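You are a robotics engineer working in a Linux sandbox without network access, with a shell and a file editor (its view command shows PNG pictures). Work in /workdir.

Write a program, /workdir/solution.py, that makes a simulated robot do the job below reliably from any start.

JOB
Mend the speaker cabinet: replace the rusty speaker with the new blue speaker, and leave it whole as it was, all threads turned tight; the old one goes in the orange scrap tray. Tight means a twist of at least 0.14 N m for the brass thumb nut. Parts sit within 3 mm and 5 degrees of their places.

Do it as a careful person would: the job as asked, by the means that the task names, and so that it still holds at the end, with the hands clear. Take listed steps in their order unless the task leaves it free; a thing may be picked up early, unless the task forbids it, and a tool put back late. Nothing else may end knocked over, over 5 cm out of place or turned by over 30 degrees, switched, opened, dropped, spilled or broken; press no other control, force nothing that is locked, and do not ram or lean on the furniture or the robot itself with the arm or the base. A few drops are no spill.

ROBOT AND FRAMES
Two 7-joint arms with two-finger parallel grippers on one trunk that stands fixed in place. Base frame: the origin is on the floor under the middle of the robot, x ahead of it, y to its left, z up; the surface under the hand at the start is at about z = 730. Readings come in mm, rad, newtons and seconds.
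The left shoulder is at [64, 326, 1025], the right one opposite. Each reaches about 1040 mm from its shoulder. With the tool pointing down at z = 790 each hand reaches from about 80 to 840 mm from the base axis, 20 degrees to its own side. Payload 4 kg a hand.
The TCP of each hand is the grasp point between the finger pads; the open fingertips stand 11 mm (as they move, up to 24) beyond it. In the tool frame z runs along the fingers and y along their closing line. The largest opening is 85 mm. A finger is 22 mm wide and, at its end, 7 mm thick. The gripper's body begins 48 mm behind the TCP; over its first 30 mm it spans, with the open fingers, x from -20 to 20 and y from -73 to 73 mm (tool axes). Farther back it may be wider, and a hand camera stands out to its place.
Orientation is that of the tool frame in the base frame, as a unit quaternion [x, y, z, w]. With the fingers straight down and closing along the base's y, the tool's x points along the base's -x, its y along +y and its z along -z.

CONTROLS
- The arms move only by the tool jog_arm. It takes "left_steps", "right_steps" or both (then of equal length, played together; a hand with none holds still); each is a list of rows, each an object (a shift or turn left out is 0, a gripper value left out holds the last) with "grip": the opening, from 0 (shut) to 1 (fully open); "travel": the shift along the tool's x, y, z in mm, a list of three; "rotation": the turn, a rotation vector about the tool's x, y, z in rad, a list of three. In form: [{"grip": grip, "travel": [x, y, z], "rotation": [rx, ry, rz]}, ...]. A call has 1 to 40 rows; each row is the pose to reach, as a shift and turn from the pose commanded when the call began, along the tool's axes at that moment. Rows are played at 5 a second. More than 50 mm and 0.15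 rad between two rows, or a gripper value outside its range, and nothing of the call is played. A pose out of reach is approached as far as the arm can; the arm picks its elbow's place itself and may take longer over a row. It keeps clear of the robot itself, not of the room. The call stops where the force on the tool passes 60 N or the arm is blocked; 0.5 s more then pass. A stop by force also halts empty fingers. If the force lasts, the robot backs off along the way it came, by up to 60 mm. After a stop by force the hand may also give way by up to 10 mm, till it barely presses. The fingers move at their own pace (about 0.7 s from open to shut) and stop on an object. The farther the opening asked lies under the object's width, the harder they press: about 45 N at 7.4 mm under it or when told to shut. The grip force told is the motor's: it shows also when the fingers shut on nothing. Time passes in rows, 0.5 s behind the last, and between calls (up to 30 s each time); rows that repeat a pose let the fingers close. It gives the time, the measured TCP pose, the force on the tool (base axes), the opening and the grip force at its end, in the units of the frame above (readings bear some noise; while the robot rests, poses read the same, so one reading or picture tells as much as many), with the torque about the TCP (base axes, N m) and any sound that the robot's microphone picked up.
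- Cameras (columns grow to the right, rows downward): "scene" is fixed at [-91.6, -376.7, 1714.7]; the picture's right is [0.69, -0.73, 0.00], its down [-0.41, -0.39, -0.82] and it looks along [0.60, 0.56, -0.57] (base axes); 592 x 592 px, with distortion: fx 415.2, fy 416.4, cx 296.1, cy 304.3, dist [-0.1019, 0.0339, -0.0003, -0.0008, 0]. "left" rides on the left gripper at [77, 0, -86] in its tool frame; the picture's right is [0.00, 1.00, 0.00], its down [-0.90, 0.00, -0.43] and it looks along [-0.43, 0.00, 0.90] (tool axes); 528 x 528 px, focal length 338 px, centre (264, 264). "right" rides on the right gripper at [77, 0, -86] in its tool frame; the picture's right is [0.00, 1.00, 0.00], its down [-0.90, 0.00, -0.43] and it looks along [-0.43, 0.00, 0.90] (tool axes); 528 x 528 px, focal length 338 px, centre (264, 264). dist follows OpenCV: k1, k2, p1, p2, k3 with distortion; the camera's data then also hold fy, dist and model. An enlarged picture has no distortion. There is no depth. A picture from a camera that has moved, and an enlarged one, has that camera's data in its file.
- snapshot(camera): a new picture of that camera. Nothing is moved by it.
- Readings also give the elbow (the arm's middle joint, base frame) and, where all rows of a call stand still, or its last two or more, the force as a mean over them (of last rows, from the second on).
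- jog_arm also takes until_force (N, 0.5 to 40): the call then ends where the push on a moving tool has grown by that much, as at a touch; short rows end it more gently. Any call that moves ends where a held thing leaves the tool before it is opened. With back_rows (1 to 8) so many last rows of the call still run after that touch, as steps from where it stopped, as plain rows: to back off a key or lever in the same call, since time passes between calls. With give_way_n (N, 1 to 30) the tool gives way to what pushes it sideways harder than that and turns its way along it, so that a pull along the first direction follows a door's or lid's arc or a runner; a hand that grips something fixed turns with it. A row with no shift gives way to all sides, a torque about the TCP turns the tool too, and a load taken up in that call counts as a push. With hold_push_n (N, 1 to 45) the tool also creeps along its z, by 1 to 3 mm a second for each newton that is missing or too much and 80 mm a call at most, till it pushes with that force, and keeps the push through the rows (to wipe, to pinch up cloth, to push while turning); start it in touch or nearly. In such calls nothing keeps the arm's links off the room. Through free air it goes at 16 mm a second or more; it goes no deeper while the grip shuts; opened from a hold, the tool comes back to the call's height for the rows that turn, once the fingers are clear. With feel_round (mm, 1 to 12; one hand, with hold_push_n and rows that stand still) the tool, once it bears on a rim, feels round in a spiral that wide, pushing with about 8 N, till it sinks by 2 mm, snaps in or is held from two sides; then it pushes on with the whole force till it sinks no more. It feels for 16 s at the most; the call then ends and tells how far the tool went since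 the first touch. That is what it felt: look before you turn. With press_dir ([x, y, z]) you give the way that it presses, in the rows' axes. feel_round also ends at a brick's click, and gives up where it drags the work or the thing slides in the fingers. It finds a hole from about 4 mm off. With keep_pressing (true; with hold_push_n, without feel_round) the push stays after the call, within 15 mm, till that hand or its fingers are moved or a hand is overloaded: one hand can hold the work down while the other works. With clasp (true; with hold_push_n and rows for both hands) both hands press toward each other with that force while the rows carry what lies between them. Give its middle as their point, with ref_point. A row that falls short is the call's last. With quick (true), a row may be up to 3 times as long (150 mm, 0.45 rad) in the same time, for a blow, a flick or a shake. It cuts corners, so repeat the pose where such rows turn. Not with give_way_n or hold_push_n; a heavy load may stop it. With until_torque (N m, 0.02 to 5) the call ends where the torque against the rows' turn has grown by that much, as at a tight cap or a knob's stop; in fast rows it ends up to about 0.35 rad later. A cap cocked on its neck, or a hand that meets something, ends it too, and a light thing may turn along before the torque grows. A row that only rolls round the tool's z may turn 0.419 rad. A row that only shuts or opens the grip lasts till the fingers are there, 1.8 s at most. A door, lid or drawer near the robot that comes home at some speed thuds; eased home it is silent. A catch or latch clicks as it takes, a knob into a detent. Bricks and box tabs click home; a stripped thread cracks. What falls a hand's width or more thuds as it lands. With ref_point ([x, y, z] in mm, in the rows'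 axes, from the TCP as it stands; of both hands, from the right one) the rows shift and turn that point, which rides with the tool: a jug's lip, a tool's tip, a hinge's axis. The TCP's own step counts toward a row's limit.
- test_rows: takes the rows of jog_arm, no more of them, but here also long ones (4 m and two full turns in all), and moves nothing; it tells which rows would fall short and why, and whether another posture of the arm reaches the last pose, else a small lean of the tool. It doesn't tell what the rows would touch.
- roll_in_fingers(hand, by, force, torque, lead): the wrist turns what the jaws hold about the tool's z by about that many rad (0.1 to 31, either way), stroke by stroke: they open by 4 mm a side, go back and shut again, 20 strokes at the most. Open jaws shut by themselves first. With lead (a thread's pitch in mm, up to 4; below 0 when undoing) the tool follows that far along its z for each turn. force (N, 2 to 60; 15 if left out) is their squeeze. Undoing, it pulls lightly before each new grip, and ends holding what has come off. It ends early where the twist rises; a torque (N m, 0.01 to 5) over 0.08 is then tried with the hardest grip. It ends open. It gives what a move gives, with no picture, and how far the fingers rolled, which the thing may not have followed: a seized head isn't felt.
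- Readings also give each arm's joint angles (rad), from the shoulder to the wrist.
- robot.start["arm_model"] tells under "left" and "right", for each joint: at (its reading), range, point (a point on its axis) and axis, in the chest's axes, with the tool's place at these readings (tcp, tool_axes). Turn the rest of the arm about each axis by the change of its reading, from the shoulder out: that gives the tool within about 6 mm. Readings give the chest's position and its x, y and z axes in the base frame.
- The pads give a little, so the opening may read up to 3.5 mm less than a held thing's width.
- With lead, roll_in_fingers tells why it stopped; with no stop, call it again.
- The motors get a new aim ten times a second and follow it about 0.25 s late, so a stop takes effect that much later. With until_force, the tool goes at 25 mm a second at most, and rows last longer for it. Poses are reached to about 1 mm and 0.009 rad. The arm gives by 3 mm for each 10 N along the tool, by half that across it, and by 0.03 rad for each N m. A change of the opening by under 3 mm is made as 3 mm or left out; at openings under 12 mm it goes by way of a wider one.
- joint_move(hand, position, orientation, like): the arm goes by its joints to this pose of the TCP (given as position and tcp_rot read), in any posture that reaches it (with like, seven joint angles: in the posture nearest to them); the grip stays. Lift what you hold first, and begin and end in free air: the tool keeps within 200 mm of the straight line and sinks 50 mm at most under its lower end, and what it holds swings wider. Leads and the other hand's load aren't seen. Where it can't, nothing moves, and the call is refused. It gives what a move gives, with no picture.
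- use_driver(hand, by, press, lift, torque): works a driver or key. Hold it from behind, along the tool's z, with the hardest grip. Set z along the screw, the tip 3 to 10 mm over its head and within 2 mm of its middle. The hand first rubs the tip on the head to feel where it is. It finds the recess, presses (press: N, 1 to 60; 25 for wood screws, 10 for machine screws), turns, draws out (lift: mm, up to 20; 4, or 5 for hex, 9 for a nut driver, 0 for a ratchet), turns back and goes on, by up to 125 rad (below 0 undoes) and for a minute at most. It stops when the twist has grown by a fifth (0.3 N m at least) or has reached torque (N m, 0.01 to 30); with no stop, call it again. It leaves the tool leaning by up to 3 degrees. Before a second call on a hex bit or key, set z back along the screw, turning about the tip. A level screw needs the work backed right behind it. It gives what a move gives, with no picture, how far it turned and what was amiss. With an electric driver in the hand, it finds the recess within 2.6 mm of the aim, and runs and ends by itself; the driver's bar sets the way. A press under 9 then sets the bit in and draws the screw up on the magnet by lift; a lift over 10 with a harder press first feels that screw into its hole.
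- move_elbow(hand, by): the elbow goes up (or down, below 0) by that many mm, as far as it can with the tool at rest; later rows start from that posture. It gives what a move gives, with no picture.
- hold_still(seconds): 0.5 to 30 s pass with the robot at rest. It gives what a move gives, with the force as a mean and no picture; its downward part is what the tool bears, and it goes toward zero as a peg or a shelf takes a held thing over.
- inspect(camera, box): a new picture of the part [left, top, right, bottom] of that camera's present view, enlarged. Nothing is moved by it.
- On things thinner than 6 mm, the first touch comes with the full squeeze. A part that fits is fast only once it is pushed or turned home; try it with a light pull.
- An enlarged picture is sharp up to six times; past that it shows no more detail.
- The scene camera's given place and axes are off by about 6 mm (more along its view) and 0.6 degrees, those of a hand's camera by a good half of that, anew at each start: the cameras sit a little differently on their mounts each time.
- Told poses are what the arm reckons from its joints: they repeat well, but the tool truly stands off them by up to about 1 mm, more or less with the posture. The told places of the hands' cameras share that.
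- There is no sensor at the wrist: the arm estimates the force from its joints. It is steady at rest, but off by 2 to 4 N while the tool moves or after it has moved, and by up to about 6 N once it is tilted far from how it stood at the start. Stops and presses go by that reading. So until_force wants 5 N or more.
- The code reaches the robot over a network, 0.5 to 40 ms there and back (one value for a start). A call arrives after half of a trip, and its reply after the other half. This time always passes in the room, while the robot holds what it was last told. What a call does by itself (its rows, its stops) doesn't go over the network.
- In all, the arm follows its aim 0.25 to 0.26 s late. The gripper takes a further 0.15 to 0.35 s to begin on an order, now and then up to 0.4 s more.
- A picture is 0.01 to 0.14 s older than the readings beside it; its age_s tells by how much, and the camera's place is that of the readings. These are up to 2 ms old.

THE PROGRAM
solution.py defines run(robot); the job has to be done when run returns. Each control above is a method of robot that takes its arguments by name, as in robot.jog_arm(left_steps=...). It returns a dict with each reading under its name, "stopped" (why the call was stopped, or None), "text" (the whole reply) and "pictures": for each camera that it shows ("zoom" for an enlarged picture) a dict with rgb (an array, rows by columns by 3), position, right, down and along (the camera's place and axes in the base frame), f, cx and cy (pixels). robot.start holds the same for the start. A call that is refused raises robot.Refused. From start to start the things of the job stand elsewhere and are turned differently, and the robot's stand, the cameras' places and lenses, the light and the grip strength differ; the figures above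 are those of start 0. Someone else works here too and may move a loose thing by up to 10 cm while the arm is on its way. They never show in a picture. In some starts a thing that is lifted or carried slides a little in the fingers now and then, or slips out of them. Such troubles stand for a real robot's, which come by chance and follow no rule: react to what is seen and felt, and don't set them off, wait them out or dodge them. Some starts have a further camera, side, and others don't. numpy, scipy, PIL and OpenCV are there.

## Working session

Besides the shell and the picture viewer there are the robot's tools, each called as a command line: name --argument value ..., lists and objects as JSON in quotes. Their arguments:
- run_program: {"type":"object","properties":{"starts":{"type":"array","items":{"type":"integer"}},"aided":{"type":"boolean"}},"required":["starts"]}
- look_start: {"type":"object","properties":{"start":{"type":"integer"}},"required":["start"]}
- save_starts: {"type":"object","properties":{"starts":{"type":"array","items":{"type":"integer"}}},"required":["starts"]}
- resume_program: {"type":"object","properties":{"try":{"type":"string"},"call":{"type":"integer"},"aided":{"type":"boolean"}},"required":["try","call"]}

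Start 0 reads:
t: 0.0
left_position: [455.7, 296.1, 1062.6]
left_tcp_rot: [0.0, 1.0, 0.0, 0.0]
left_ft_force: [0.1, -0.1, -0.3]
left_torque: [0.01, 0.01, 0.0]
left_grip_width: 85.1
left_grip_force: 0.1
left_joint angles: [2.281, -0.716, 1.443, 1.59, 0.712, 1.639, 2.321]
left_elbow: [246.0, 528.1, 1345.9]
right_position: [512.0, -183.3, 1024.7]
right_tcp_rot: [0.001, 1.0, 0.001, 0.001]
right_ft_force: [0.0, 0.0, 0.0]
right_torque: [0.0, 0.0, 0.0]
right_grip_width: 85.1
right_grip_force: 0.0
right_joint angles: [-0.164, 0.532, -0.798, 1.379, 0.377, 1.384, 2.51]
right_elbow: [265.9, -371.1, 1390.0]
chest position: [0.0, -0.1, 1024.9]
chest axes: [[1.0, -0.0004, 0.0], [0.0004, 1.0, 0.0], [0.0, 0.0, 1.0]]
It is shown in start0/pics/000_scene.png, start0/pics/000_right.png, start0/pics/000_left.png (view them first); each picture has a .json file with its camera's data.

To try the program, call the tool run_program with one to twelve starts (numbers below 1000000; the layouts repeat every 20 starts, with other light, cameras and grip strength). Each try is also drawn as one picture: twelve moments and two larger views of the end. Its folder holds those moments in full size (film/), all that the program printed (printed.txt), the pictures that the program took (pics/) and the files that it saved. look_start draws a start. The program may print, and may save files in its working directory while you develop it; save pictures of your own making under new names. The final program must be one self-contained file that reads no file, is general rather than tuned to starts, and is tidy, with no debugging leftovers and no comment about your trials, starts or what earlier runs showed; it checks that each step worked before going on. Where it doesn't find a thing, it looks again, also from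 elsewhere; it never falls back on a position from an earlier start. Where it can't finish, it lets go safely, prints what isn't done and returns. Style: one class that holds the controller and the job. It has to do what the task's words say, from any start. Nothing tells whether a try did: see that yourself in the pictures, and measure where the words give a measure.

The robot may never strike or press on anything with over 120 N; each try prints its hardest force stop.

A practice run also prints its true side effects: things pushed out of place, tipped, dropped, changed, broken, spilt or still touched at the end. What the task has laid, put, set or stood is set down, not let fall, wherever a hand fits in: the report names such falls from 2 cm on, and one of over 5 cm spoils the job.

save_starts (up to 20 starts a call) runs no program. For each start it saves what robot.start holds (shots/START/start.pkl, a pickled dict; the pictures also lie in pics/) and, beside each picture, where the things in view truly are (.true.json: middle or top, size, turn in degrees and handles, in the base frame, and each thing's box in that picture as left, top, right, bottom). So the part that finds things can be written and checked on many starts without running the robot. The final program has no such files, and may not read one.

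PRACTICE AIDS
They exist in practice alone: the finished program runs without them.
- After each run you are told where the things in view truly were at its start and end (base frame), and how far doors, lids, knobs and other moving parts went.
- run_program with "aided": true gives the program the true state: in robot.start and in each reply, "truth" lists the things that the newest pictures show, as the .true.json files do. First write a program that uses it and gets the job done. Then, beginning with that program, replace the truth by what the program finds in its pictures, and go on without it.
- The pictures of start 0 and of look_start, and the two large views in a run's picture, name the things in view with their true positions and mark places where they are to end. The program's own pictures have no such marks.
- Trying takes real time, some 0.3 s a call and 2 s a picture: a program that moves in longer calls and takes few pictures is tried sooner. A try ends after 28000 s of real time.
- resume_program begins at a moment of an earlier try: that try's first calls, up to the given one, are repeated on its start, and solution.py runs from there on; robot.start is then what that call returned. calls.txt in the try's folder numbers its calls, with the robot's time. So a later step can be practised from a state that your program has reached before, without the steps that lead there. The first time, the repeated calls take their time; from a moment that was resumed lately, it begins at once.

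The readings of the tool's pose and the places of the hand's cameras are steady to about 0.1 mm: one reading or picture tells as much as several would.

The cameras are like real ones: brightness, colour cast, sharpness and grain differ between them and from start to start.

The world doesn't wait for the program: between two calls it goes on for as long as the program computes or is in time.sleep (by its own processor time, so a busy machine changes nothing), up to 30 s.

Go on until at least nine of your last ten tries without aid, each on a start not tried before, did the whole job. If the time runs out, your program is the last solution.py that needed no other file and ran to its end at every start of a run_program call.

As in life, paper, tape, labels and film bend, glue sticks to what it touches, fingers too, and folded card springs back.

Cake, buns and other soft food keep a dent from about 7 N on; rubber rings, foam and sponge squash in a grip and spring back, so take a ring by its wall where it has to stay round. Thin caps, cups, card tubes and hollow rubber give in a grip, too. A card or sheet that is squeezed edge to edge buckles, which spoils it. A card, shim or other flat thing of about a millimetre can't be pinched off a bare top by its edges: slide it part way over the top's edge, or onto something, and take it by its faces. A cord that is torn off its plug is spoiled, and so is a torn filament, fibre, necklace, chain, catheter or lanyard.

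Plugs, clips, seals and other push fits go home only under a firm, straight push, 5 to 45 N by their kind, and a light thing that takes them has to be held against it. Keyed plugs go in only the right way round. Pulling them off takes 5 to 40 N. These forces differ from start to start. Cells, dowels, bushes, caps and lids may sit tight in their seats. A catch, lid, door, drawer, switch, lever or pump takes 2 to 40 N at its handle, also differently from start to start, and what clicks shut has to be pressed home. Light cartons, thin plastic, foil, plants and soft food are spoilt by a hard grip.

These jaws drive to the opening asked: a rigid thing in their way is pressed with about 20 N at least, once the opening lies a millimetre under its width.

```bash
cd /workdir; ls -laR . | head -50; cat start0/pics/*.json; nproc; free -g; python3 -c "import numpy, scipy, cv2, PIL; print(numpy.__version__, scipy.__version__, cv2.__version__, PIL.__version__)"
```

```text
.:
total 16
drwxr-xr-x  4 agent agent 4096 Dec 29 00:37 .
drwxr-xr-x 22 root  root  4096 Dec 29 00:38 ..
drwxr-xr-x  2 agent agent 4096 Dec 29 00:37 pics
drwxr-xr-x  3 agent agent 4096 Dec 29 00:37 start0

./pics:
total 8
drwxr-xr-x 2 agent agent 4096 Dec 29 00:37 .
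drwxr-xr-x 4 agent agent 4096 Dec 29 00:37 ..

./start0:
total 12
drwxr-xr-x 3 agent agent 4096 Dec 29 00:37 .
drwxr-xr-x 4 agent agent 4096 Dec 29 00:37 ..
drwxr-xr-x 2 agent agent 4096 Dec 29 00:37 pics

./start0/pics:
total 1216
drwxr-xr-x 2 agent agent   4096 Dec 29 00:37 .
drwxr-xr-x 3 agent agent   4096 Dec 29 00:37 ..
-rw-r--r-- 1 agent agent    191 Jan  1  1970 000_left.json
-rw-r--r-- 1 agent agent 361595 Jan  1  1970 000_left.png
-rw-r--r-- 1 agent agent    194 Jan  1  1970 000_right.json
-rw-r--r-- 1 agent agent 346570 Jan  1  1970 000_right.png
-rw-r--r-- 1 agent agent    276 Jan  1  1970 000_scene.json
-rw-r--r-- 1 agent agent 509728 Jan  1  1970 000_scene.png
{"position": [378.5, 295.8, 1149.2], "right": [-0.0016, 1.0, 0.0014], "down": [0.903, 0.0009, 0.4297], "along": [0.4297, 0.0019, -0.903], "f": 337.7, "cx": 264.0, "cy": 264.0, "age_s": 0.025}{"position": [435.7, -182.7, 1111.1], "right": [-0.0007, 1.0, 0.0022], "down": [0.9026, -0.0004, 0.4304], "along": [0.4304, 0.0023, -0.9026], "f": 337.7, "cx": 264.0, "cy": 264.0, "age_s": 0.02}{"position": [-91.6, -376.7, 1714.7], "right": [0.6862, -0.7274, 0.0], "down": [-0.4144, -0.3908, -0.8219], "along": [0.5979, 0.564, -0.5696], "f": 415.2, "cx": 296.1, "cy": 304.3, "fy": 416.4, "dist": [-0.1019, 0.0339, -0.0003, -0.0008, 0], "model": "radial", "age_s": 0.033}2
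               total        used        free      shared  buff/cache   available
Mem:               3           0           3           0           0           3
Swap:              0           0           0
2.3.5 1.16.1 4.12.0 12.3.0
```

View /workdir/start0/pics/000_scene.png

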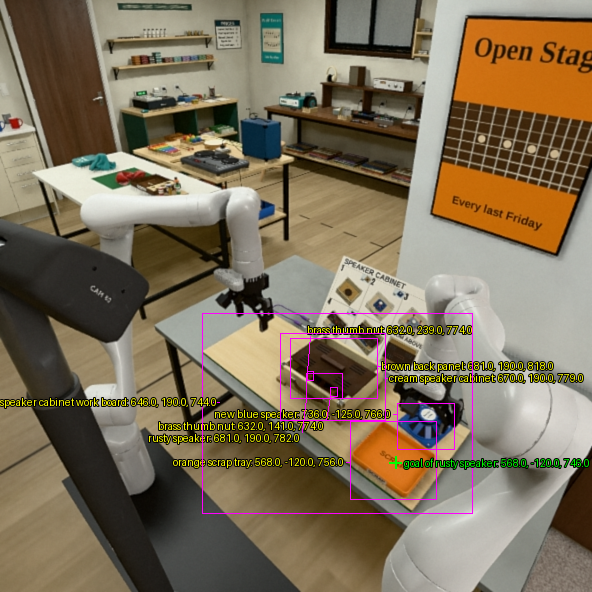

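View /workdir/start0/pics/000_right.png

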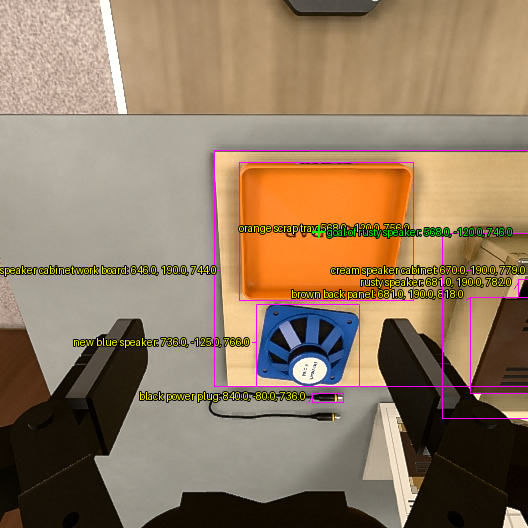

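View /workdir/start0/pics/000_left.png

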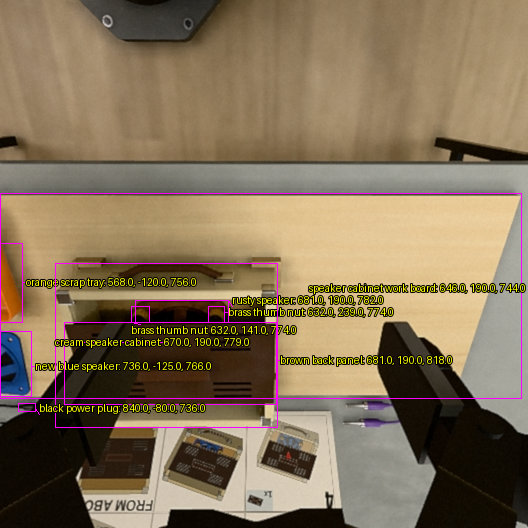

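save_starts --starts '[0,1,2,3,4,5,6,7,8,9,10,11,12,13,14,15,16,17,18,19]'

```text
shots/0: start.pkl, pics/000_scene.true.json, pics/000_right.true.json, pics/000_left.true.json
shots/1: start.pkl, pics/000_scene.true.json, pics/000_right.true.json, pics/000_left.true.json, pics/000_side.true.json
shots/2: start.pkl, pics/000_scene.true.json, pics/000_right.true.json, pics/000_left.true.json, pics/000_side.true.json
shots/3: start.pkl, pics/000_scene.true.json, pics/000_right.true.json, pics/000_left.true.json, pics/000_side.true.json
shots/4: start.pkl, pics/000_scene.true.json, pics/000_right.true.json, pics/000_left.true.json
shots/5: start.pkl, pics/000_scene.true.json, pics/000_right.true.json, pics/000_left.true.json
shots/6: start.pkl, pics/000_scene.true.json, pics/000_right.true.json, pics/000_left.true.json, pics/000_side.true.json
shots/7: start.pkl, pics/000_scene.true.json, pics/000_right.true.json, pics/000_left.true.json, pics/000_side.true.json
shots/8: start.pkl, pics/000_scene.true.json, pics/000_right.true.json, pics/000_left.true.json, pics/000_side.true.json
shots/9: start.pkl, pics/000_scene.true.json, pics/000_right.true.json, pics/000_left.true.json, pics/000_side.true.json
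shots/10: start.pkl, pics/000_scene.true.json, pics/000_right.true.json, pics/000_left.true.json, pics/000_side.true.json
shots/11: start.pkl, pics/000_scene.true.json, pics/000_right.true.json, pics/000_left.true.json, pics/000_side.true.json
shots/12: start.pkl, pics/000_scene.true.json, pics/000_right.true.json, pics/000_left.true.json
shots/13: start.pkl, pics/000_scene.true.json, pics/000_right.true.json, pics/000_left.true.json, pics/000_side.true.json
shots/14: start.pkl, pics/000_scene.true.json, pics/000_right.true.json, pics/000_left.true.json, pics/000_side.true.json
shots/15: start.pkl, pics/000_scene.true.json, pics/000_right.true.json, pics/000_left.true.json
shots/16: start.pkl, pics/000_scene.true.json, pics/000_right.true.json, pics/000_left.true.json, pics/000_side.true.json
shots/17: start.pkl, pics/000_scene.true.json, pics/000_right.true.json, pics/000_left.true.json, pics/000_side.true.json
shots/18: start.pkl, pics/000_scene.true.json, pics/000_right.true.json, pics/000_left.true.json, pics/000_side.true.json
shots/19: start.pkl, pics/000_scene.true.json, pics/000_right.true.json, pics/000_left.true.json, pics/000_side.true.json
```

```bash
cd /workdir; ls -R shots/0 shots/1; cat shots/0/pics/000_scene.true.json; echo; cat shots/0/pics/000_left.true.json; python3 -c "
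import pickle
s=pickle.load(open('shots/1/start.pkl','rb'))
for k,v in s.items():
    if k=='pictures':
        for c,p in v.items(): print(c,{a:(b if a!='rgb' else b.shape) for a,b in p.items()})
    else: print(k,repr(v))
"
```

```text
shots/0:
pics
start.pkl

shots/0/pics:
000_left.json
000_left.png
000_left.true.json
000_right.json
000_right.png
000_right.true.json
000_scene.json
000_scene.png
000_scene.true.json

shots/1:
pics
start.pkl

shots/1/pics:
000_left.json
000_left.png
000_left.true.json
000_right.json
000_right.png
000_right.true.json
000_scene.json
000_scene.png
000_scene.true.json
000_side.json
000_side.png
000_side.true.json
{"time_s": 0.0, "things": [{"name": "new blue speaker", "centre": [736.0, -125.0, 766.0], "size": [120.0, 120.0, 48.0], "yaw": -8.0, "tilt": 0, "foot_top_z": [742.0, 790.0], "box": [397, 403, 454, 449]}, {"name": "brass thumb nut", "centre": [632.0, 239.0, 774.0], "size": [20.0, 20.0, 24.0], "yaw": -90.0, "tilt": 0, "foot_top_z": [762.0, 786.0], "box": [307, 371, 313, 380]}, {"name": "brass thumb nut", "centre": [632.0, 141.0, 774.0], "size": [20.0, 20.0, 24.0], "yaw": -90.0, "tilt": 0, "foot_top_z": [762.0, 786.0], "box": [330, 387, 337, 396]}, {"name": "brown back panel", "centre": [681.0, 190.0, 818.0], "size": [250.0, 130.0, 30.0], "yaw": -90.0, "tilt": 0, "foot_top_z": [803.0, 833.0], "box": [290, 338, 377, 398]}, {"name": "rusty speaker", "centre": [681.0, 190.0, 782.0], "size": [120.0, 120.0, 48.0], "yaw": -90.0, "tilt": 0, "foot_top_z": [758.0, 806.0], "box": [306, 373, 342, 398]}, {"name": "cab scrap", "top": [568.0, -120.0, 746.0], "size": [169.0, 149.0], "yaw": -90.0}, {"name": "orange scrap tray", "centre": [568.0, -120.0, 756.0], "size": [175.0, 155.0, 28.0], "yaw": -90.0, "tilt": 0, "foot_top_z": [742.0, 770.0], "box":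 [350, 421, 436, 499]}, {"name": "cream speaker cabinet", "centre": [670.0, 190.0, 779.0], "size": [250.0, 242.0, 75.0], "yaw": -90.0, "tilt": 0, "foot_top_z": [742.0, 817.0], "box": [280, 333, 385, 420]}, {"name": "speaker cabinet work board", "centre": [646.0, 190.0, 744.0], "size": [850.0, 330.0, 28.0], "yaw": -90.0, "tilt": 0, "foot_top_z": [730.0, 758.0], "box": [202, 313, 472, 513]}, {"name": "black power plug", "centre": [840.0, -80.0, 736.0], "size": [12.0, 12.0, 38.0], "yaw": 0.0, "tilt": 90, "foot_top_z": [728.0, 743.0]}]}
{"time_s": 0.0, "things": [{"name": "new blue speaker", "centre": [736.0, -125.0, 766.0], "size": [120.0, 120.0, 48.0], "yaw": -8.0, "tilt": 0, "foot_top_z": [742.0, 790.0], "box": [0, 331, 31, 396]}, {"name": "brass thumb nut", "centre": [632.0, 239.0, 774.0], "size": [20.0, 20.0, 24.0], "yaw": -90.0, "tilt": 0, "foot_top_z": [762.0, 786.0], "box": [208, 306, 224, 322]}, {"name": "brass thumb nut", "centre": [632.0, 141.0, 774.0], "size": [20.0, 20.0, 24.0], "yaw": -90.0, "tilt": 0, "foot_top_z": [762.0, 786.0], "box": [131, 306, 149, 322]}, {"name": "brown back panel", "centre": [681.0, 190.0, 818.0], "size": [250.0, 130.0, 30.0], "yaw": -90.0, "tilt": 0, "foot_top_z": [803.0, 833.0], "box": [64, 322, 276, 404]}, {"name": "rusty speaker", "centre": [681.0, 190.0, 782.0], "size": [120.0, 120.0, 48.0], "yaw": -90.0, "tilt": 0, "foot_top_z": [758.0, 806.0], "box": [135, 300, 228, 322]}, {"name": "cab scrap", "top": [568.0, -120.0, 746.0], "size": [169.0, 149.0], "yaw": -90.0}, {"name": "orange scrap tray", "centre": [568.0, -120.0, 756.0], "size": [175.0, 155.0, 28.0], "yaw": -90.0, "tilt": 0, "foot_top_z": [742.0, 770.0], "box": [0, 243, 22, 322]}, {"name": "cream speaker cabinet", "centre": [670.0, 190.0, 779.0], "size": [250.0, 242.0, 75.0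], "yaw": -90.0, "tilt": 0, "foot_top_z": [742.0, 817.0], "box": [55, 263, 277, 427]}, {"name": "speaker cabinet work board", "centre": [646.0, 190.0, 744.0], "size": [850.0, 330.0, 28.0], "yaw": -90.0, "tilt": 0, "foot_top_z": [730.0, 758.0], "box": [0, 193, 521, 398]}, {"name": "black power plug", "centre": [840.0, -80.0, 736.0], "size": [12.0, 12.0, 38.0], "yaw": 0.0, "tilt": 90, "foot_top_z": [728.0, 743.0], "box": [18, 403, 35, 411]}]}stopped None
text 't: 0.0\nleft_position: [502.4, 206.9, 1047.8]\nleft_tcp_rot: [0.0, 1.0, 0.0, 0.001]\nleft_ft_force: [0.0, 0.0, 0.0]\nleft_torque: [0.0, 0.01, -0.01]\nleft_grip_width: 85.2\nleft_grip_force: 0.0\nleft_joint angles: [-0.194, 0.461, -0.738, 1.381, 0.307, 1.415, 2.602]\nleft_elbow: [239.0, 372.0, 1404.2]\nright_position: [498.5, -216.1, 1054.0]\nright_tcp_rot: [0.001, 1.0, 0.0, 0.001]\nright_ft_force: [0.0, 0.0, -0.1]\nright_torque: [0.0, 0.01, -0.01]\nright_grip_width: 85.2\nright_grip_force: 0.0\nright_joint angles: [-0.353, 0.531, -1.023, 1.381, 0.449, 1.475, 2.494]\nright_elbow: [252.0, -410.0, 1391.1]\nchest position: [-0.1, 0.1, 1024.8]\nchest axes: [[1.0, -0.0004, 0.0], [0.0004, 1.0, 0.0], [0.0, 0.0, 1.0]]\nhead pan, tilt: [0.047, 0.867]'
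t 0.0
left_position [502.4, 206.9, 1047.8]
left_tcp_rot [0.0, 1.0, 0.0, 0.001]
left_ft_force [0.0, 0.0, 0.0]
left_torque [0.0, 0.01, -0.01]
left_grip_width 85.2
left_grip_force 0.0
left_joint angles [-0.194, 0.461, -0.738, 1.381, 0.307, 1.415, 2.602]
left_elbow [239.0, 372.0, 1404.2]
right_position [498.5, -216.1, 1054.0]
right_tcp_rot [0.001, 1.0, 0.0, 0.001]
right_ft_force [0.0, 0.0, -0.1]
right_torque [0.0, 0.01, -0.01]
right_grip_width 85.2
right_grip_force 0.0
right_joint angles [-0.353, 0.531, -1.023, 1.381, 0.449, 1.475, 2.494]
right_elbow [252.0, -410.0, 1391.1]
chest position [-0.1, 0.1, 1024.8]
chest axes [[1.0, -0.0004, 0.0], [0.0004, 1.0, 0.0], [0.0, 0.0, 1.0]]
head pan, tilt [0.047, 0.867]
scene {'position': array([  25. ,    3.8, 1497.9]), 'right': array([ 0.0468, -0.9989,  0.    ]), 'down': array([-0.7616, -0.0357, -0.647 ]), 'along': array([ 0.6463,  0.0303, -0.7625]), 'f': 268.4, 'cx': 296.1, 'cy': 304.3, 'fy': 269.1, 'dist': array([-0.1019,  0.0339, -0.0003, -0.0008,  0.    ]), 'model': 'radial', 'age_s': 0.045, 'rgb': (592, 592, 3)}
right {'position': array([ 422.5, -216.8, 1140.7]), 'right': array([1.2e-03, 1.0e+00, 4.0e-04]), 'down': array([ 0.9023, -0.0013,  0.4311]), 'along': array([ 4.311e-01, -2.000e-04, -9.023e-01]), 'f': 337.7, 'cx': 264.0, 'cy': 264.0, 'age_s': 0.041, 'rgb': (528, 528, 3)}
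left {'position': array([ 425.3,  207.3, 1134.2]), 'right': array([ 4.e-04,  1.e+00, -9.e-04]), 'down': array([9.025e-01, 1.000e-04, 4.308e-01]), 'along': array([ 0.4308, -0.001 , -0.9025]), 'f': 337.7, 'cx': 264.0, 'cy': 264.0, 'age_s': 0.016, 'rgb': (528, 528, 3)}
side {'position': array([ -283.8, -1237.2,  1543.2]), 'right': array([ 0.8155, -0.5787,  0.    ]), 'down': array([-0.1824, -0.2571, -0.949 ]), 'along': array([ 0.5492,  0.7739, -0.3152]), 'f': 691.2, 'cx': 279.4, 'cy': 285.1, 'fy': 693.5, 'dist': array([-0.0738,  0.0236, -0.0022, -0.0011,  0.    ]), 'model': 'radial', 'age_s': 0.124, 'rgb': (560, 560, 3)}
arm_model {'left': {'at': [-0.19356, 0.46059, -0.73775, 1.38003, 0.30735, 1.41599, 2.60281], 'range': [[-3.05433, 3.05433], [-2.19911, 2.19911], [-3.05433, 3.05433], [0.03491, 2.53073], [-3.05433, 3.05433], [-2.04204, 2.04204], [-3.05433, 3.05433]], 'point': [[60.0, 330.0, -128.4], [59.0, 335.3, 0.0], [149.5, 359.5, 188.5], [238.4, 372.1, 378.8], [412.4, 261.2, 348.8], [502.1, 207.4, 332.6], [502.2, 207.1, 165.2]], 'axis': [[0.0, 0.0, -1.0], [-0.1924, 0.9813, 0.0], [0.4361, 0.0855, 0.8958], [0.4489, 0.8421, -0.2989], [0.8485, -0.5066, -0.153], [0.5127, 0.8586, 0.0], [0.0009, -0.0005, -1.0]], 'slides': [False, False, False, False, False, False, False], 'tcp': [502.4, 207.0, 23.1], 'tool_axes': [[-1.0, -0.0004, -0.0009], [-0.0004, 1.0, -0.0005], [0.0009, -0.0005, -1.0]]}, 'right': {'at': [-0.35343, 0.52988, -1.02241, 1.38003, 0.44803, 1.47445, 2.49408], 'range': [[-3.05433, 3.05433], [-2.19911, 2.19911], [-3.05433, 3.05433], [0.03491, 2.53073], [-3.05433, 3.05433], [-2.04204, 2.04204], [-3.05433, 3.05433]], 'point': [[60.0, -330.0, -128.4], [58.1, -335.0, 0.0], [155.7, -377.8, 181.5], [252.2, -409.9, 365.8], [414.5, -280.1, 348.8], [498.5, -216.4, 338.7], [498.6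, -216.1, 171.3]], 'axis': [[0.0, 0.0, 1.0], [0.3461, 0.9382, 0.0], [-0.4741, 0.1749, -0.8629], [-0.5104, 0.744, 0.4313], [-0.7943, -0.6001, 0.095], [-0.6028, 0.7979, 0.0], [-0.001, -0.0007, 1.0]], 'slides': [False, False, False, False, False, False, False], 'tcp': [498.7, -216.0, 29.2], 'tool_axes': [[-1.0, 0.0006, -0.001], [0.0006, 1.0, 0.0007], [0.001, 0.0007, -1.0]]}}
```

```bash
cd /workdir; cat > tab.py <<'E'
import json,glob,pickle
for s in range(20):
    T={}
    for f in sorted(glob.glob(f'shots/{s}/pics/*.true.json')):
        for t in json.load(open(f))['things']:
            T[(t['name'],tuple(t.get('centre',t.get('top'))))]=t
    st=pickle.load(open(f'shots/{s}/start.pkl','rb'))
    print('==',s,st['left_position'],st['right_position'],st['pictures']['scene']['position'],st['pictures']['scene']['f'], st['chest position'])
    for k in sorted(T):
        t=T[k]
        print('   ',k[0],k[1],t['size'],t['yaw'],t.get('foot_top_z'))
E
python3 tab.py
python3 -c "
from PIL import Image
for cam in ['scene','left','right']:
  for b in range(2):
    W=Image.new('RGB',(4*500,3*500))
    for i in range(10):
        im=Image.open(f'shots/{b*10+i}/pics/000_{cam}.png').resize((500,500))
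        W.paste(im,((i%4)*500,(i//4)*500))
    W.save(f'/tmp/m_{cam}{b}.jpg',quality=90)
"
```

```text
== 0 [455.7, 296.1, 1062.6] [512.0, -183.3, 1024.7] [ -91.6 -376.7 1714.7] 415.2 [0.0, -0.1, 1024.9]
    black power plug (840.0, -80.0, 736.0) [12.0, 12.0, 38.0] 0.0 [728.0, 743.0]
    brass thumb nut (632.0, 141.0, 774.0) [20.0, 20.0, 24.0] -90.0 [762.0, 786.0]
    brass thumb nut (632.0, 239.0, 774.0) [20.0, 20.0, 24.0] -90.0 [762.0, 786.0]
    brown back panel (681.0, 190.0, 818.0) [250.0, 130.0, 30.0] -90.0 [803.0, 833.0]
    cab scrap (568.0, -120.0, 746.0) [169.0, 149.0] -90.0 None
    cream speaker cabinet (670.0, 190.0, 779.0) [250.0, 242.0, 75.0] -90.0 [742.0, 817.0]
    new blue speaker (736.0, -125.0, 766.0) [120.0, 120.0, 48.0] -8.0 [742.0, 790.0]
    orange scrap tray (568.0, -120.0, 756.0) [175.0, 155.0, 28.0] -90.0 [742.0, 770.0]
    rusty speaker (681.0, 190.0, 782.0) [120.0, 120.0, 48.0] -90.0 [758.0, 806.0]
    speaker cabinet work board (646.0, 190.0, 744.0) [850.0, 330.0, 28.0] -90.0 [730.0, 758.0]
== 1 [502.4, 206.9, 1047.8] [498.5, -216.1, 1054.0] [  25.     3.8 1497.9] 268.4 [-0.1, 0.1, 1024.8]
    brass thumb nut (632.0, 91.0, 774.0) [20.0, 20.0, 24.0] -90.0 [762.0, 786.0]
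    brass thumb nut (632.0, 189.0, 774.0) [20.0, 20.0, 24.0] -90.0 [762.0, 786.0]
    brown back panel (681.0, 140.0, 818.0) [250.0, 130.0, 30.0] -90.0 [803.0, 833.0]
    cab scrap (568.0, -170.0, 746.0) [169.0, 149.0] -90.0 None
    cream speaker cabinet (670.0, 140.0, 779.0) [250.0, 242.0, 75.0] -90.0 [742.0, 817.0]
    new blue speaker (813.0, -154.0, 766.0) [120.0, 120.0, 48.0] -92.0 [740.0, 792.0]
    orange scrap tray (568.0, -170.0, 756.0) [175.0, 155.0, 28.0] -90.0 [742.0, 770.0]
    rusty speaker (681.0, 140.0, 782.0) [120.0, 120.0, 48.0] -90.0 [758.0, 806.0]
    speaker cabinet work board (646.0, 140.0, 744.0) [850.0, 330.0, 28.0] -90.0 [730.0, 758.0]
== 2 [485.1, 244.2, 1072.1] [508.0, -193.1, 1021.7] [  30.5  -12.1 1508. ] 285.3 [-0.0, -0.1, 1024.7]
    brass thumb nut (632.0, 91.0, 774.0) [20.0, 20.0, 24.0] -90.0 [762.0, 786.0]
    brass thumb nut (632.0, 189.0, 774.0) [20.0, 20.0, 24.0] -90.0 [762.0, 786.0]
    brown back panel (681.0, 140.0, 818.0) [250.0, 130.0, 30.0] -90.0 [803.0, 833.0]
    cab scrap (568.0, -170.0, 746.0) [169.0, 149.0] -90.0 None
    cream speaker cabinet (670.0, 140.0, 779.0) [250.0, 242.0, 75.0] -90.0 [742.0, 817.0]
    new blue speaker (800.0, -152.0, 766.0) [120.0, 120.0, 48.0] 5.0 [742.0, 790.0]
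    orange scrap tray (568.0, -170.0, 756.0) [175.0, 155.0, 28.0] -90.0 [742.0, 770.0]
    rusty speaker (681.0, 140.0, 782.0) [120.0, 120.0, 48.0] -90.0 [758.0, 806.0]
    speaker cabinet work board (646.0, 140.0, 744.0) [850.0, 330.0, 28.0] -90.0 [730.0, 758.0]
== 3 [508.9, 191.1, 1049.8] [496.1, -222.4, 1042.8] [  22.6    4.1 1494.7] 252.5 [0.1, 0.1, 1024.9]
    brass thumb nut (632.0, 91.0, 774.0) [20.0, 20.0, 24.0] -90.0 [762.0, 786.0]
    brass thumb nut (632.0, 189.0, 774.0) [20.0, 20.0, 24.0] -90.0 [762.0, 786.0]
    brown back panel (681.0, 140.0, 818.0) [250.0, 130.0, 30.0] -90.0 [803.0, 833.0]
    cab scrap (568.0, -170.0, 746.0) [169.0, 149.0] -90.0 None
    cream speaker cabinet (670.0, 140.0, 779.0) [250.0, 242.0, 75.0] -90.0 [742.0, 817.0]
    new blue speaker (744.0, -159.0, 766.0) [120.0, 120.0, 48.0] 48.0 [742.0, 790.0]
    orange scrap tray (568.0, -170.0, 756.0) [175.0, 155.0, 28.0] -90.0 [742.0, 770.0]
    rusty speaker (681.0, 140.0, 782.0) [120.0, 120.0, 48.0] -90.0 [758.0, 806.0]
    speaker cabinet work board (646.0, 140.0, 744.0) [850.0, 330.0, 28.0] -90.0 [730.0, 758.0]
== 4 [424.4, 176.5, 1068.3] [521.8, -151.7, 1017.4] [  19.4    2.5 1490.5] 273.3 [0.0, -0.0, 1024.8]
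    black power plug (840.0, -130.0, 736.0) [12.0, 12.0, 38.0] 0.0 [728.0, 743.0]
    brass thumb nut (632.0, 91.0, 774.0) [20.0, 20.0, 24.0] -90.0 [762.0, 786.0]
    brass thumb nut (632.0, 189.0, 774.0) [20.0, 20.0, 24.0] -90.0 [762.0, 786.0]
    brown back panel (681.0, 140.0, 818.0) [250.0, 130.0, 30.0] -90.0 [803.0, 833.0]
    cab scrap (568.0, -170.0, 746.0) [169.0, 149.0] -90.0 None
    cream speaker cabinet (670.0, 140.0, 779.0) [250.0, 242.0, 75.0] -90.0 [742.0, 817.0]
    new blue speaker (744.0, -128.0, 766.0) [120.0, 120.0, 48.0] -31.0 [742.0, 790.0]
    orange scrap tray (568.0, -170.0, 756.0) [175.0, 155.0, 28.0] -90.0 [742.0, 770.0]
    rusty speaker (681.0, 140.0, 782.0) [120.0, 120.0, 48.0] -90.0 [758.0, 806.0]
    speaker cabinet work board (646.0, 140.0, 744.0) [850.0, 330.0, 28.0] -90.0 [730.0, 758.0]
== 5 [456.9, 293.2, 1058.7] [457.3, -50.7, 1006.8] [ -52.1 -137.9 2239.2] 322.5 [-0.0, 0.1, 1024.6]
    brass thumb nut (632.0, 191.0, 774.0) [20.0, 20.0, 24.0] -90.0 [762.0, 786.0]
    brass thumb nut (632.0, 289.0, 774.0) [20.0, 20.0, 24.0] -90.0 [762.0, 786.0]
    brown back panel (681.0, 240.0, 818.0) [250.0, 130.0, 30.0] -90.0 [803.0, 833.0]
    cab scrap (568.0, -70.0, 746.0) [169.0, 149.0] -90.0 None
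    cream speaker cabinet (670.0, 240.0, 779.0) [250.0, 242.0, 75.0] -90.0 [742.0, 817.0]
    new blue speaker (737.0, 25.0, 766.0) [120.0, 120.0, 48.0] 99.0 [742.0, 790.0]
    orange scrap tray (568.0, -70.0, 756.0) [175.0, 155.0, 28.0] -90.0 [742.0, 770.0]
    rusty speaker (681.0, 240.0, 782.0) [120.0, 120.0, 48.0] -90.0 [758.0, 806.0]
    speaker cabinet work board (646.0, 240.0, 744.0) [850.0, 330.0, 28.0] -90.0 [730.0, 758.0]
== 6 [459.1, 291.3, 1047.5] [450.4, -93.6, 1033.7] [ -644.9 -1530.4  1720.3] 720.5 [-0.0, -0.2, 1024.8]
    brass thumb nut (632.0, 141.0, 774.0) [20.0, 20.0, 24.0] -90.0 [762.0, 786.0]
    brass thumb nut (632.0, 239.0, 774.0) [20.0, 20.0, 24.0] -90.0 [762.0, 786.0]
    brown back panel (681.0, 190.0, 818.0) [250.0, 130.0, 30.0] -90.0 [803.0, 833.0]
    cab scrap (568.0, -120.0, 746.0) [169.0, 149.0] -90.0 None
    cream speaker cabinet (670.0, 190.0, 779.0) [250.0, 242.0, 75.0] -90.0 [742.0, 817.0]
    new blue speaker (736.0, -50.0, 766.0) [120.0, 120.0, 48.0] -90.0 [742.0, 790.0]
    orange scrap tray (568.0, -120.0, 756.0) [175.0, 155.0, 28.0] -90.0 [742.0, 770.0]
    rusty speaker (681.0, 190.0, 782.0) [120.0, 120.0, 48.0] -90.0 [758.0, 806.0]
    speaker cabinet work board (646.0, 190.0, 744.0) [850.0, 330.0, 28.0] -90.0 [730.0, 758.0]
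== 7 [425.0, 174.3, 1068.7] [480.8, -253.6, 1067.6] [ -720.5 -2257.9  1853.1] 720.5 [0.1, 0.1, 1024.9]
    brass thumb nut (632.0, 41.0, 774.0) [20.0, 20.0, 24.0] -90.0 [762.0, 786.0]
    brass thumb nut (632.0, 139.0, 774.0) [20.0, 20.0, 24.0] -90.0 [762.0, 786.0]
    brown back panel (681.0, 90.0, 818.0) [250.0, 130.0, 30.0] -90.0 [803.0, 833.0]
    cab scrap (568.0, -220.0, 746.0) [169.0, 149.0] -90.0 None
    cream speaker cabinet (670.0, 90.0, 779.0) [250.0, 242.0, 75.0] -90.0 [742.0, 817.0]
    new blue speaker (760.0, -193.0, 766.0) [120.0, 120.0, 48.0] 170.0 [742.0, 790.0]
    orange scrap tray (568.0, -220.0, 756.0) [175.0, 155.0, 28.0] -90.0 [742.0, 770.0]
    rusty speaker (681.0, 90.0, 782.0) [120.0, 120.0, 48.0] -90.0 [758.0, 806.0]
    speaker cabinet work board (646.0, 90.0, 744.0) [850.0, 330.0, 28.0] -90.0 [730.0, 758.0]
== 8 [420.5, 185.8, 1105.0] [525.2, -142.0, 1020.6] [ 148.3 -361.6 2238.6] 310.0 [0.1, 0.1, 1024.8]
    black power plug (840.0, -130.0, 736.0) [12.0, 12.0, 38.0] 0.0 [728.0, 743.0]
    brass thumb nut (632.0, 91.0, 774.0) [20.0, 20.0, 24.0] -90.0 [762.0, 786.0]
    brass thumb nut (632.0, 189.0, 774.0) [20.0, 20.0, 24.0] -90.0 [762.0, 786.0]
    brown back panel (681.0, 140.0, 818.0) [250.0, 130.0, 30.0] -90.0 [803.0, 833.0]
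    cab scrap (568.0, -170.0, 746.0) [169.0, 149.0] -90.0 None
    cream speaker cabinet (670.0, 140.0, 779.0) [250.0, 242.0, 75.0] -90.0 [742.0, 817.0]
    new blue speaker (759.0, -155.0, 766.0) [120.0, 120.0, 48.0] -79.0 [742.0, 790.0]
    orange scrap tray (568.0, -170.0, 756.0) [175.0, 155.0, 28.0] -90.0 [742.0, 770.0]
    rusty speaker (681.0, 140.0, 782.0) [120.0, 120.0, 48.0] -90.0 [758.0, 806.0]
    speaker cabinet work board (646.0, 140.0, 744.0) [850.0, 330.0, 28.0] -90.0 [730.0, 758.0]
== 9 [420.7, 185.7, 1072.4] [432.1, -156.2, 1050.2] [  24.9    9.6 1498.5] 284.1 [-0.1, 0.2, 1024.7]
    brass thumb nut (632.0, 91.0, 774.0) [20.0, 20.0, 24.0] -90.0 [762.0, 786.0]
    brass thumb nut (632.0, 189.0, 774.0) [20.0, 20.0, 24.0] -90.0 [762.0, 786.0]
    brown back panel (681.0, 140.0, 818.0) [250.0, 130.0, 30.0] -90.0 [803.0, 833.0]
    cab scrap (568.0, -170.0, 746.0) [169.0, 149.0] -90.0 None
    cream speaker cabinet (670.0, 140.0, 779.0) [250.0, 242.0, 75.0] -90.0 [742.0, 817.0]
    new blue speaker (741.0, -134.0, 766.0) [120.0, 120.0, 48.0] -115.0 [742.0, 790.0]
    orange scrap tray (568.0, -170.0, 756.0) [175.0, 155.0, 28.0] -90.0 [742.0, 770.0]
    rusty speaker (681.0, 140.0, 782.0) [120.0, 120.0, 48.0] -90.0 [758.0, 806.0]
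    speaker cabinet work board (646.0, 140.0, 744.0) [850.0, 330.0, 28.0] -90.0 [730.0, 758.0]
== 10 [445.2, 311.7, 1086.9] [444.1, -118.3, 1055.2] [-482.2 -389.5 2149.2] 476.7 [-0.1, 0.0, 1024.9]
    brass thumb nut (632.0, 141.0, 774.0) [20.0, 20.0, 24.0] -90.0 [762.0, 786.0]
    brass thumb nut (632.0, 239.0, 774.0) [20.0, 20.0, 24.0] -90.0 [762.0, 786.0]
    brown back panel (681.0, 190.0, 818.0) [250.0, 130.0, 30.0] -90.0 [803.0, 833.0]
    cab scrap (568.0, -120.0, 746.0) [169.0, 149.0] -90.0 None
    cream speaker cabinet (670.0, 190.0, 779.0) [250.0, 242.0, 75.0] -90.0 [742.0, 817.0]
    new blue speaker (743.0, -79.0, 766.0) [120.0, 120.0, 48.0] -17.0 [742.0, 790.0]
    orange scrap tray (568.0, -120.0, 756.0) [175.0, 155.0, 28.0] -90.0 [742.0, 770.0]
    rusty speaker (681.0, 190.0, 782.0) [120.0, 120.0, 48.0] -90.0 [758.0, 806.0]
    speaker cabinet work board (646.0, 190.0, 744.0) [850.0, 330.0, 28.0] -90.0 [730.0, 758.0]
== 11 [493.7, 227.4, 996.6] [424.9, -175.3, 1075.9] [ -139.6 -1254.4  1810.8] 664.1 [0.2, 0.1, 1024.8]
    brass thumb nut (632.0, 91.0, 774.0) [20.0, 20.0, 24.0] -90.0 [762.0, 786.0]
    brass thumb nut (632.0, 189.0, 774.0) [20.0, 20.0, 24.0] -90.0 [762.0, 786.0]
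    brown back panel (681.0, 140.0, 818.0) [250.0, 130.0, 30.0] -90.0 [803.0, 833.0]
    cab scrap (568.0, -170.0, 746.0) [169.0, 149.0] -90.0 None
    cream speaker cabinet (670.0, 140.0, 779.0) [250.0, 242.0, 75.0] -90.0 [742.0, 817.0]
    new blue speaker (755.0, -169.0, 766.0) [120.0, 120.0, 48.0] 72.0 [742.0, 790.0]
    orange scrap tray (568.0, -170.0, 756.0) [175.0, 155.0, 28.0] -90.0 [742.0, 770.0]
    rusty speaker (681.0, 140.0, 782.0) [120.0, 120.0, 48.0] -90.0 [758.0, 806.0]
    speaker cabinet work board (646.0, 140.0, 744.0) [850.0, 330.0, 28.0] -90.0 [730.0, 758.0]
== 12 [495.2, 316.9, 1038.2] [437.9, -142.3, 1045.0] [  30.8   -5.4 1507.3] 338.8 [-0.1, 0.0, 1024.8]
    brass thumb nut (632.0, 91.0, 774.0) [20.0, 20.0, 24.0] -90.0 [762.0, 786.0]
    brass thumb nut (632.0, 189.0, 774.0) [20.0, 20.0, 24.0] -90.0 [762.0, 786.0]
    brown back panel (681.0, 140.0, 818.0) [250.0, 130.0, 30.0] -90.0 [803.0, 833.0]
    cab scrap (568.0, -170.0, 746.0) [169.0, 149.0] -90.0 None
    cream speaker cabinet (670.0, 140.0, 779.0) [250.0, 242.0, 75.0] -90.0 [742.0, 817.0]
    new blue speaker (736.0, -100.0, 766.0) [120.0, 120.0, 48.0] -90.0 [742.0, 790.0]
    orange scrap tray (568.0, -170.0, 756.0) [175.0, 155.0, 28.0] -90.0 [742.0, 770.0]
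    rusty speaker (681.0, 140.0, 782.0) [120.0, 120.0, 48.0] -90.0 [758.0, 806.0]
    speaker cabinet work board (646.0, 140.0, 744.0) [850.0, 330.0, 28.0] -90.0 [730.0, 758.0]
== 13 [462.2, 286.3, 1075.5] [445.5, -113.8, 1052.0] [-690.8 -447.8 1660.8] 534.7 [-0.1, -0.1, 1024.8]
    brass thumb nut (632.0, 91.0, 774.0) [20.0, 20.0, 24.0] -90.0 [762.0, 786.0]
    brass thumb nut (632.0, 189.0, 774.0) [20.0, 20.0, 24.0] -90.0 [762.0, 786.0]
    brown back panel (681.0, 140.0, 818.0) [250.0, 130.0, 30.0] -90.0 [803.0, 833.0]
    cab scrap (568.0, -170.0, 746.0) [169.0, 149.0] -90.0 None
    cream speaker cabinet (670.0, 140.0, 779.0) [250.0, 242.0, 75.0] -90.0 [742.0, 817.0]
    new blue speaker (763.0, -102.0, 766.0) [120.0, 120.0, 48.0] 97.0 [742.0, 790.0]
    orange scrap tray (568.0, -170.0, 756.0) [175.0, 155.0, 28.0] -90.0 [742.0, 770.0]
    rusty speaker (681.0, 140.0, 782.0) [120.0, 120.0, 48.0] -90.0 [758.0, 806.0]
    speaker cabinet work board (646.0, 140.0, 744.0) [850.0, 330.0, 28.0] -90.0 [730.0, 758.0]
== 14 [438.9, 138.5, 1090.4] [477.8, -258.7, 1085.4] [-287.4 -206.8 2170.3] 369.8 [-0.0, -0.1, 1024.6]
    brass thumb nut (632.0, -9.0, 774.0) [20.0, 20.0, 24.0] -90.0 [762.0, 786.0]
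    brass thumb nut (632.0, 89.0, 774.0) [20.0, 20.0, 24.0] -90.0 [762.0, 786.0]
    brown back panel (681.0, 40.0, 818.0) [250.0, 130.0, 30.0] -90.0 [803.0, 833.0]
    cab scrap (568.0, -270.0, 746.0) [169.0, 149.0] -90.0 None
    cream speaker cabinet (670.0, 40.0, 779.0) [250.0, 242.0, 75.0] -90.0 [742.0, 817.0]
    new blue speaker (736.0, -200.0, 766.0) [120.0, 120.0, 48.0] -90.0 [742.0, 790.0]
    orange scrap tray (568.0, -270.0, 756.0) [175.0, 155.0, 28.0] -90.0 [742.0, 770.0]
    rusty speaker (681.0, 40.0, 782.0) [120.0, 120.0, 48.0] -90.0 [758.0, 806.0]
    speaker cabinet work board (646.0, 40.0, 744.0) [850.0, 330.0, 28.0] -90.0 [730.0, 758.0]
== 15 [539.2, 323.8, 1014.3] [528.9, -123.8, 1023.0] [  30.2   20.  1510.2] 298.5 [0.0, 0.1, 1024.8]Traceback (most recent call last):
  File "/workdir/tab.py", line 11, in <module>
    print('   ',k[0],k[1],t['size'],t['yaw'],t.get('foot_top_z'))
                          ~^^^^^^^^
KeyError: 'size'
```

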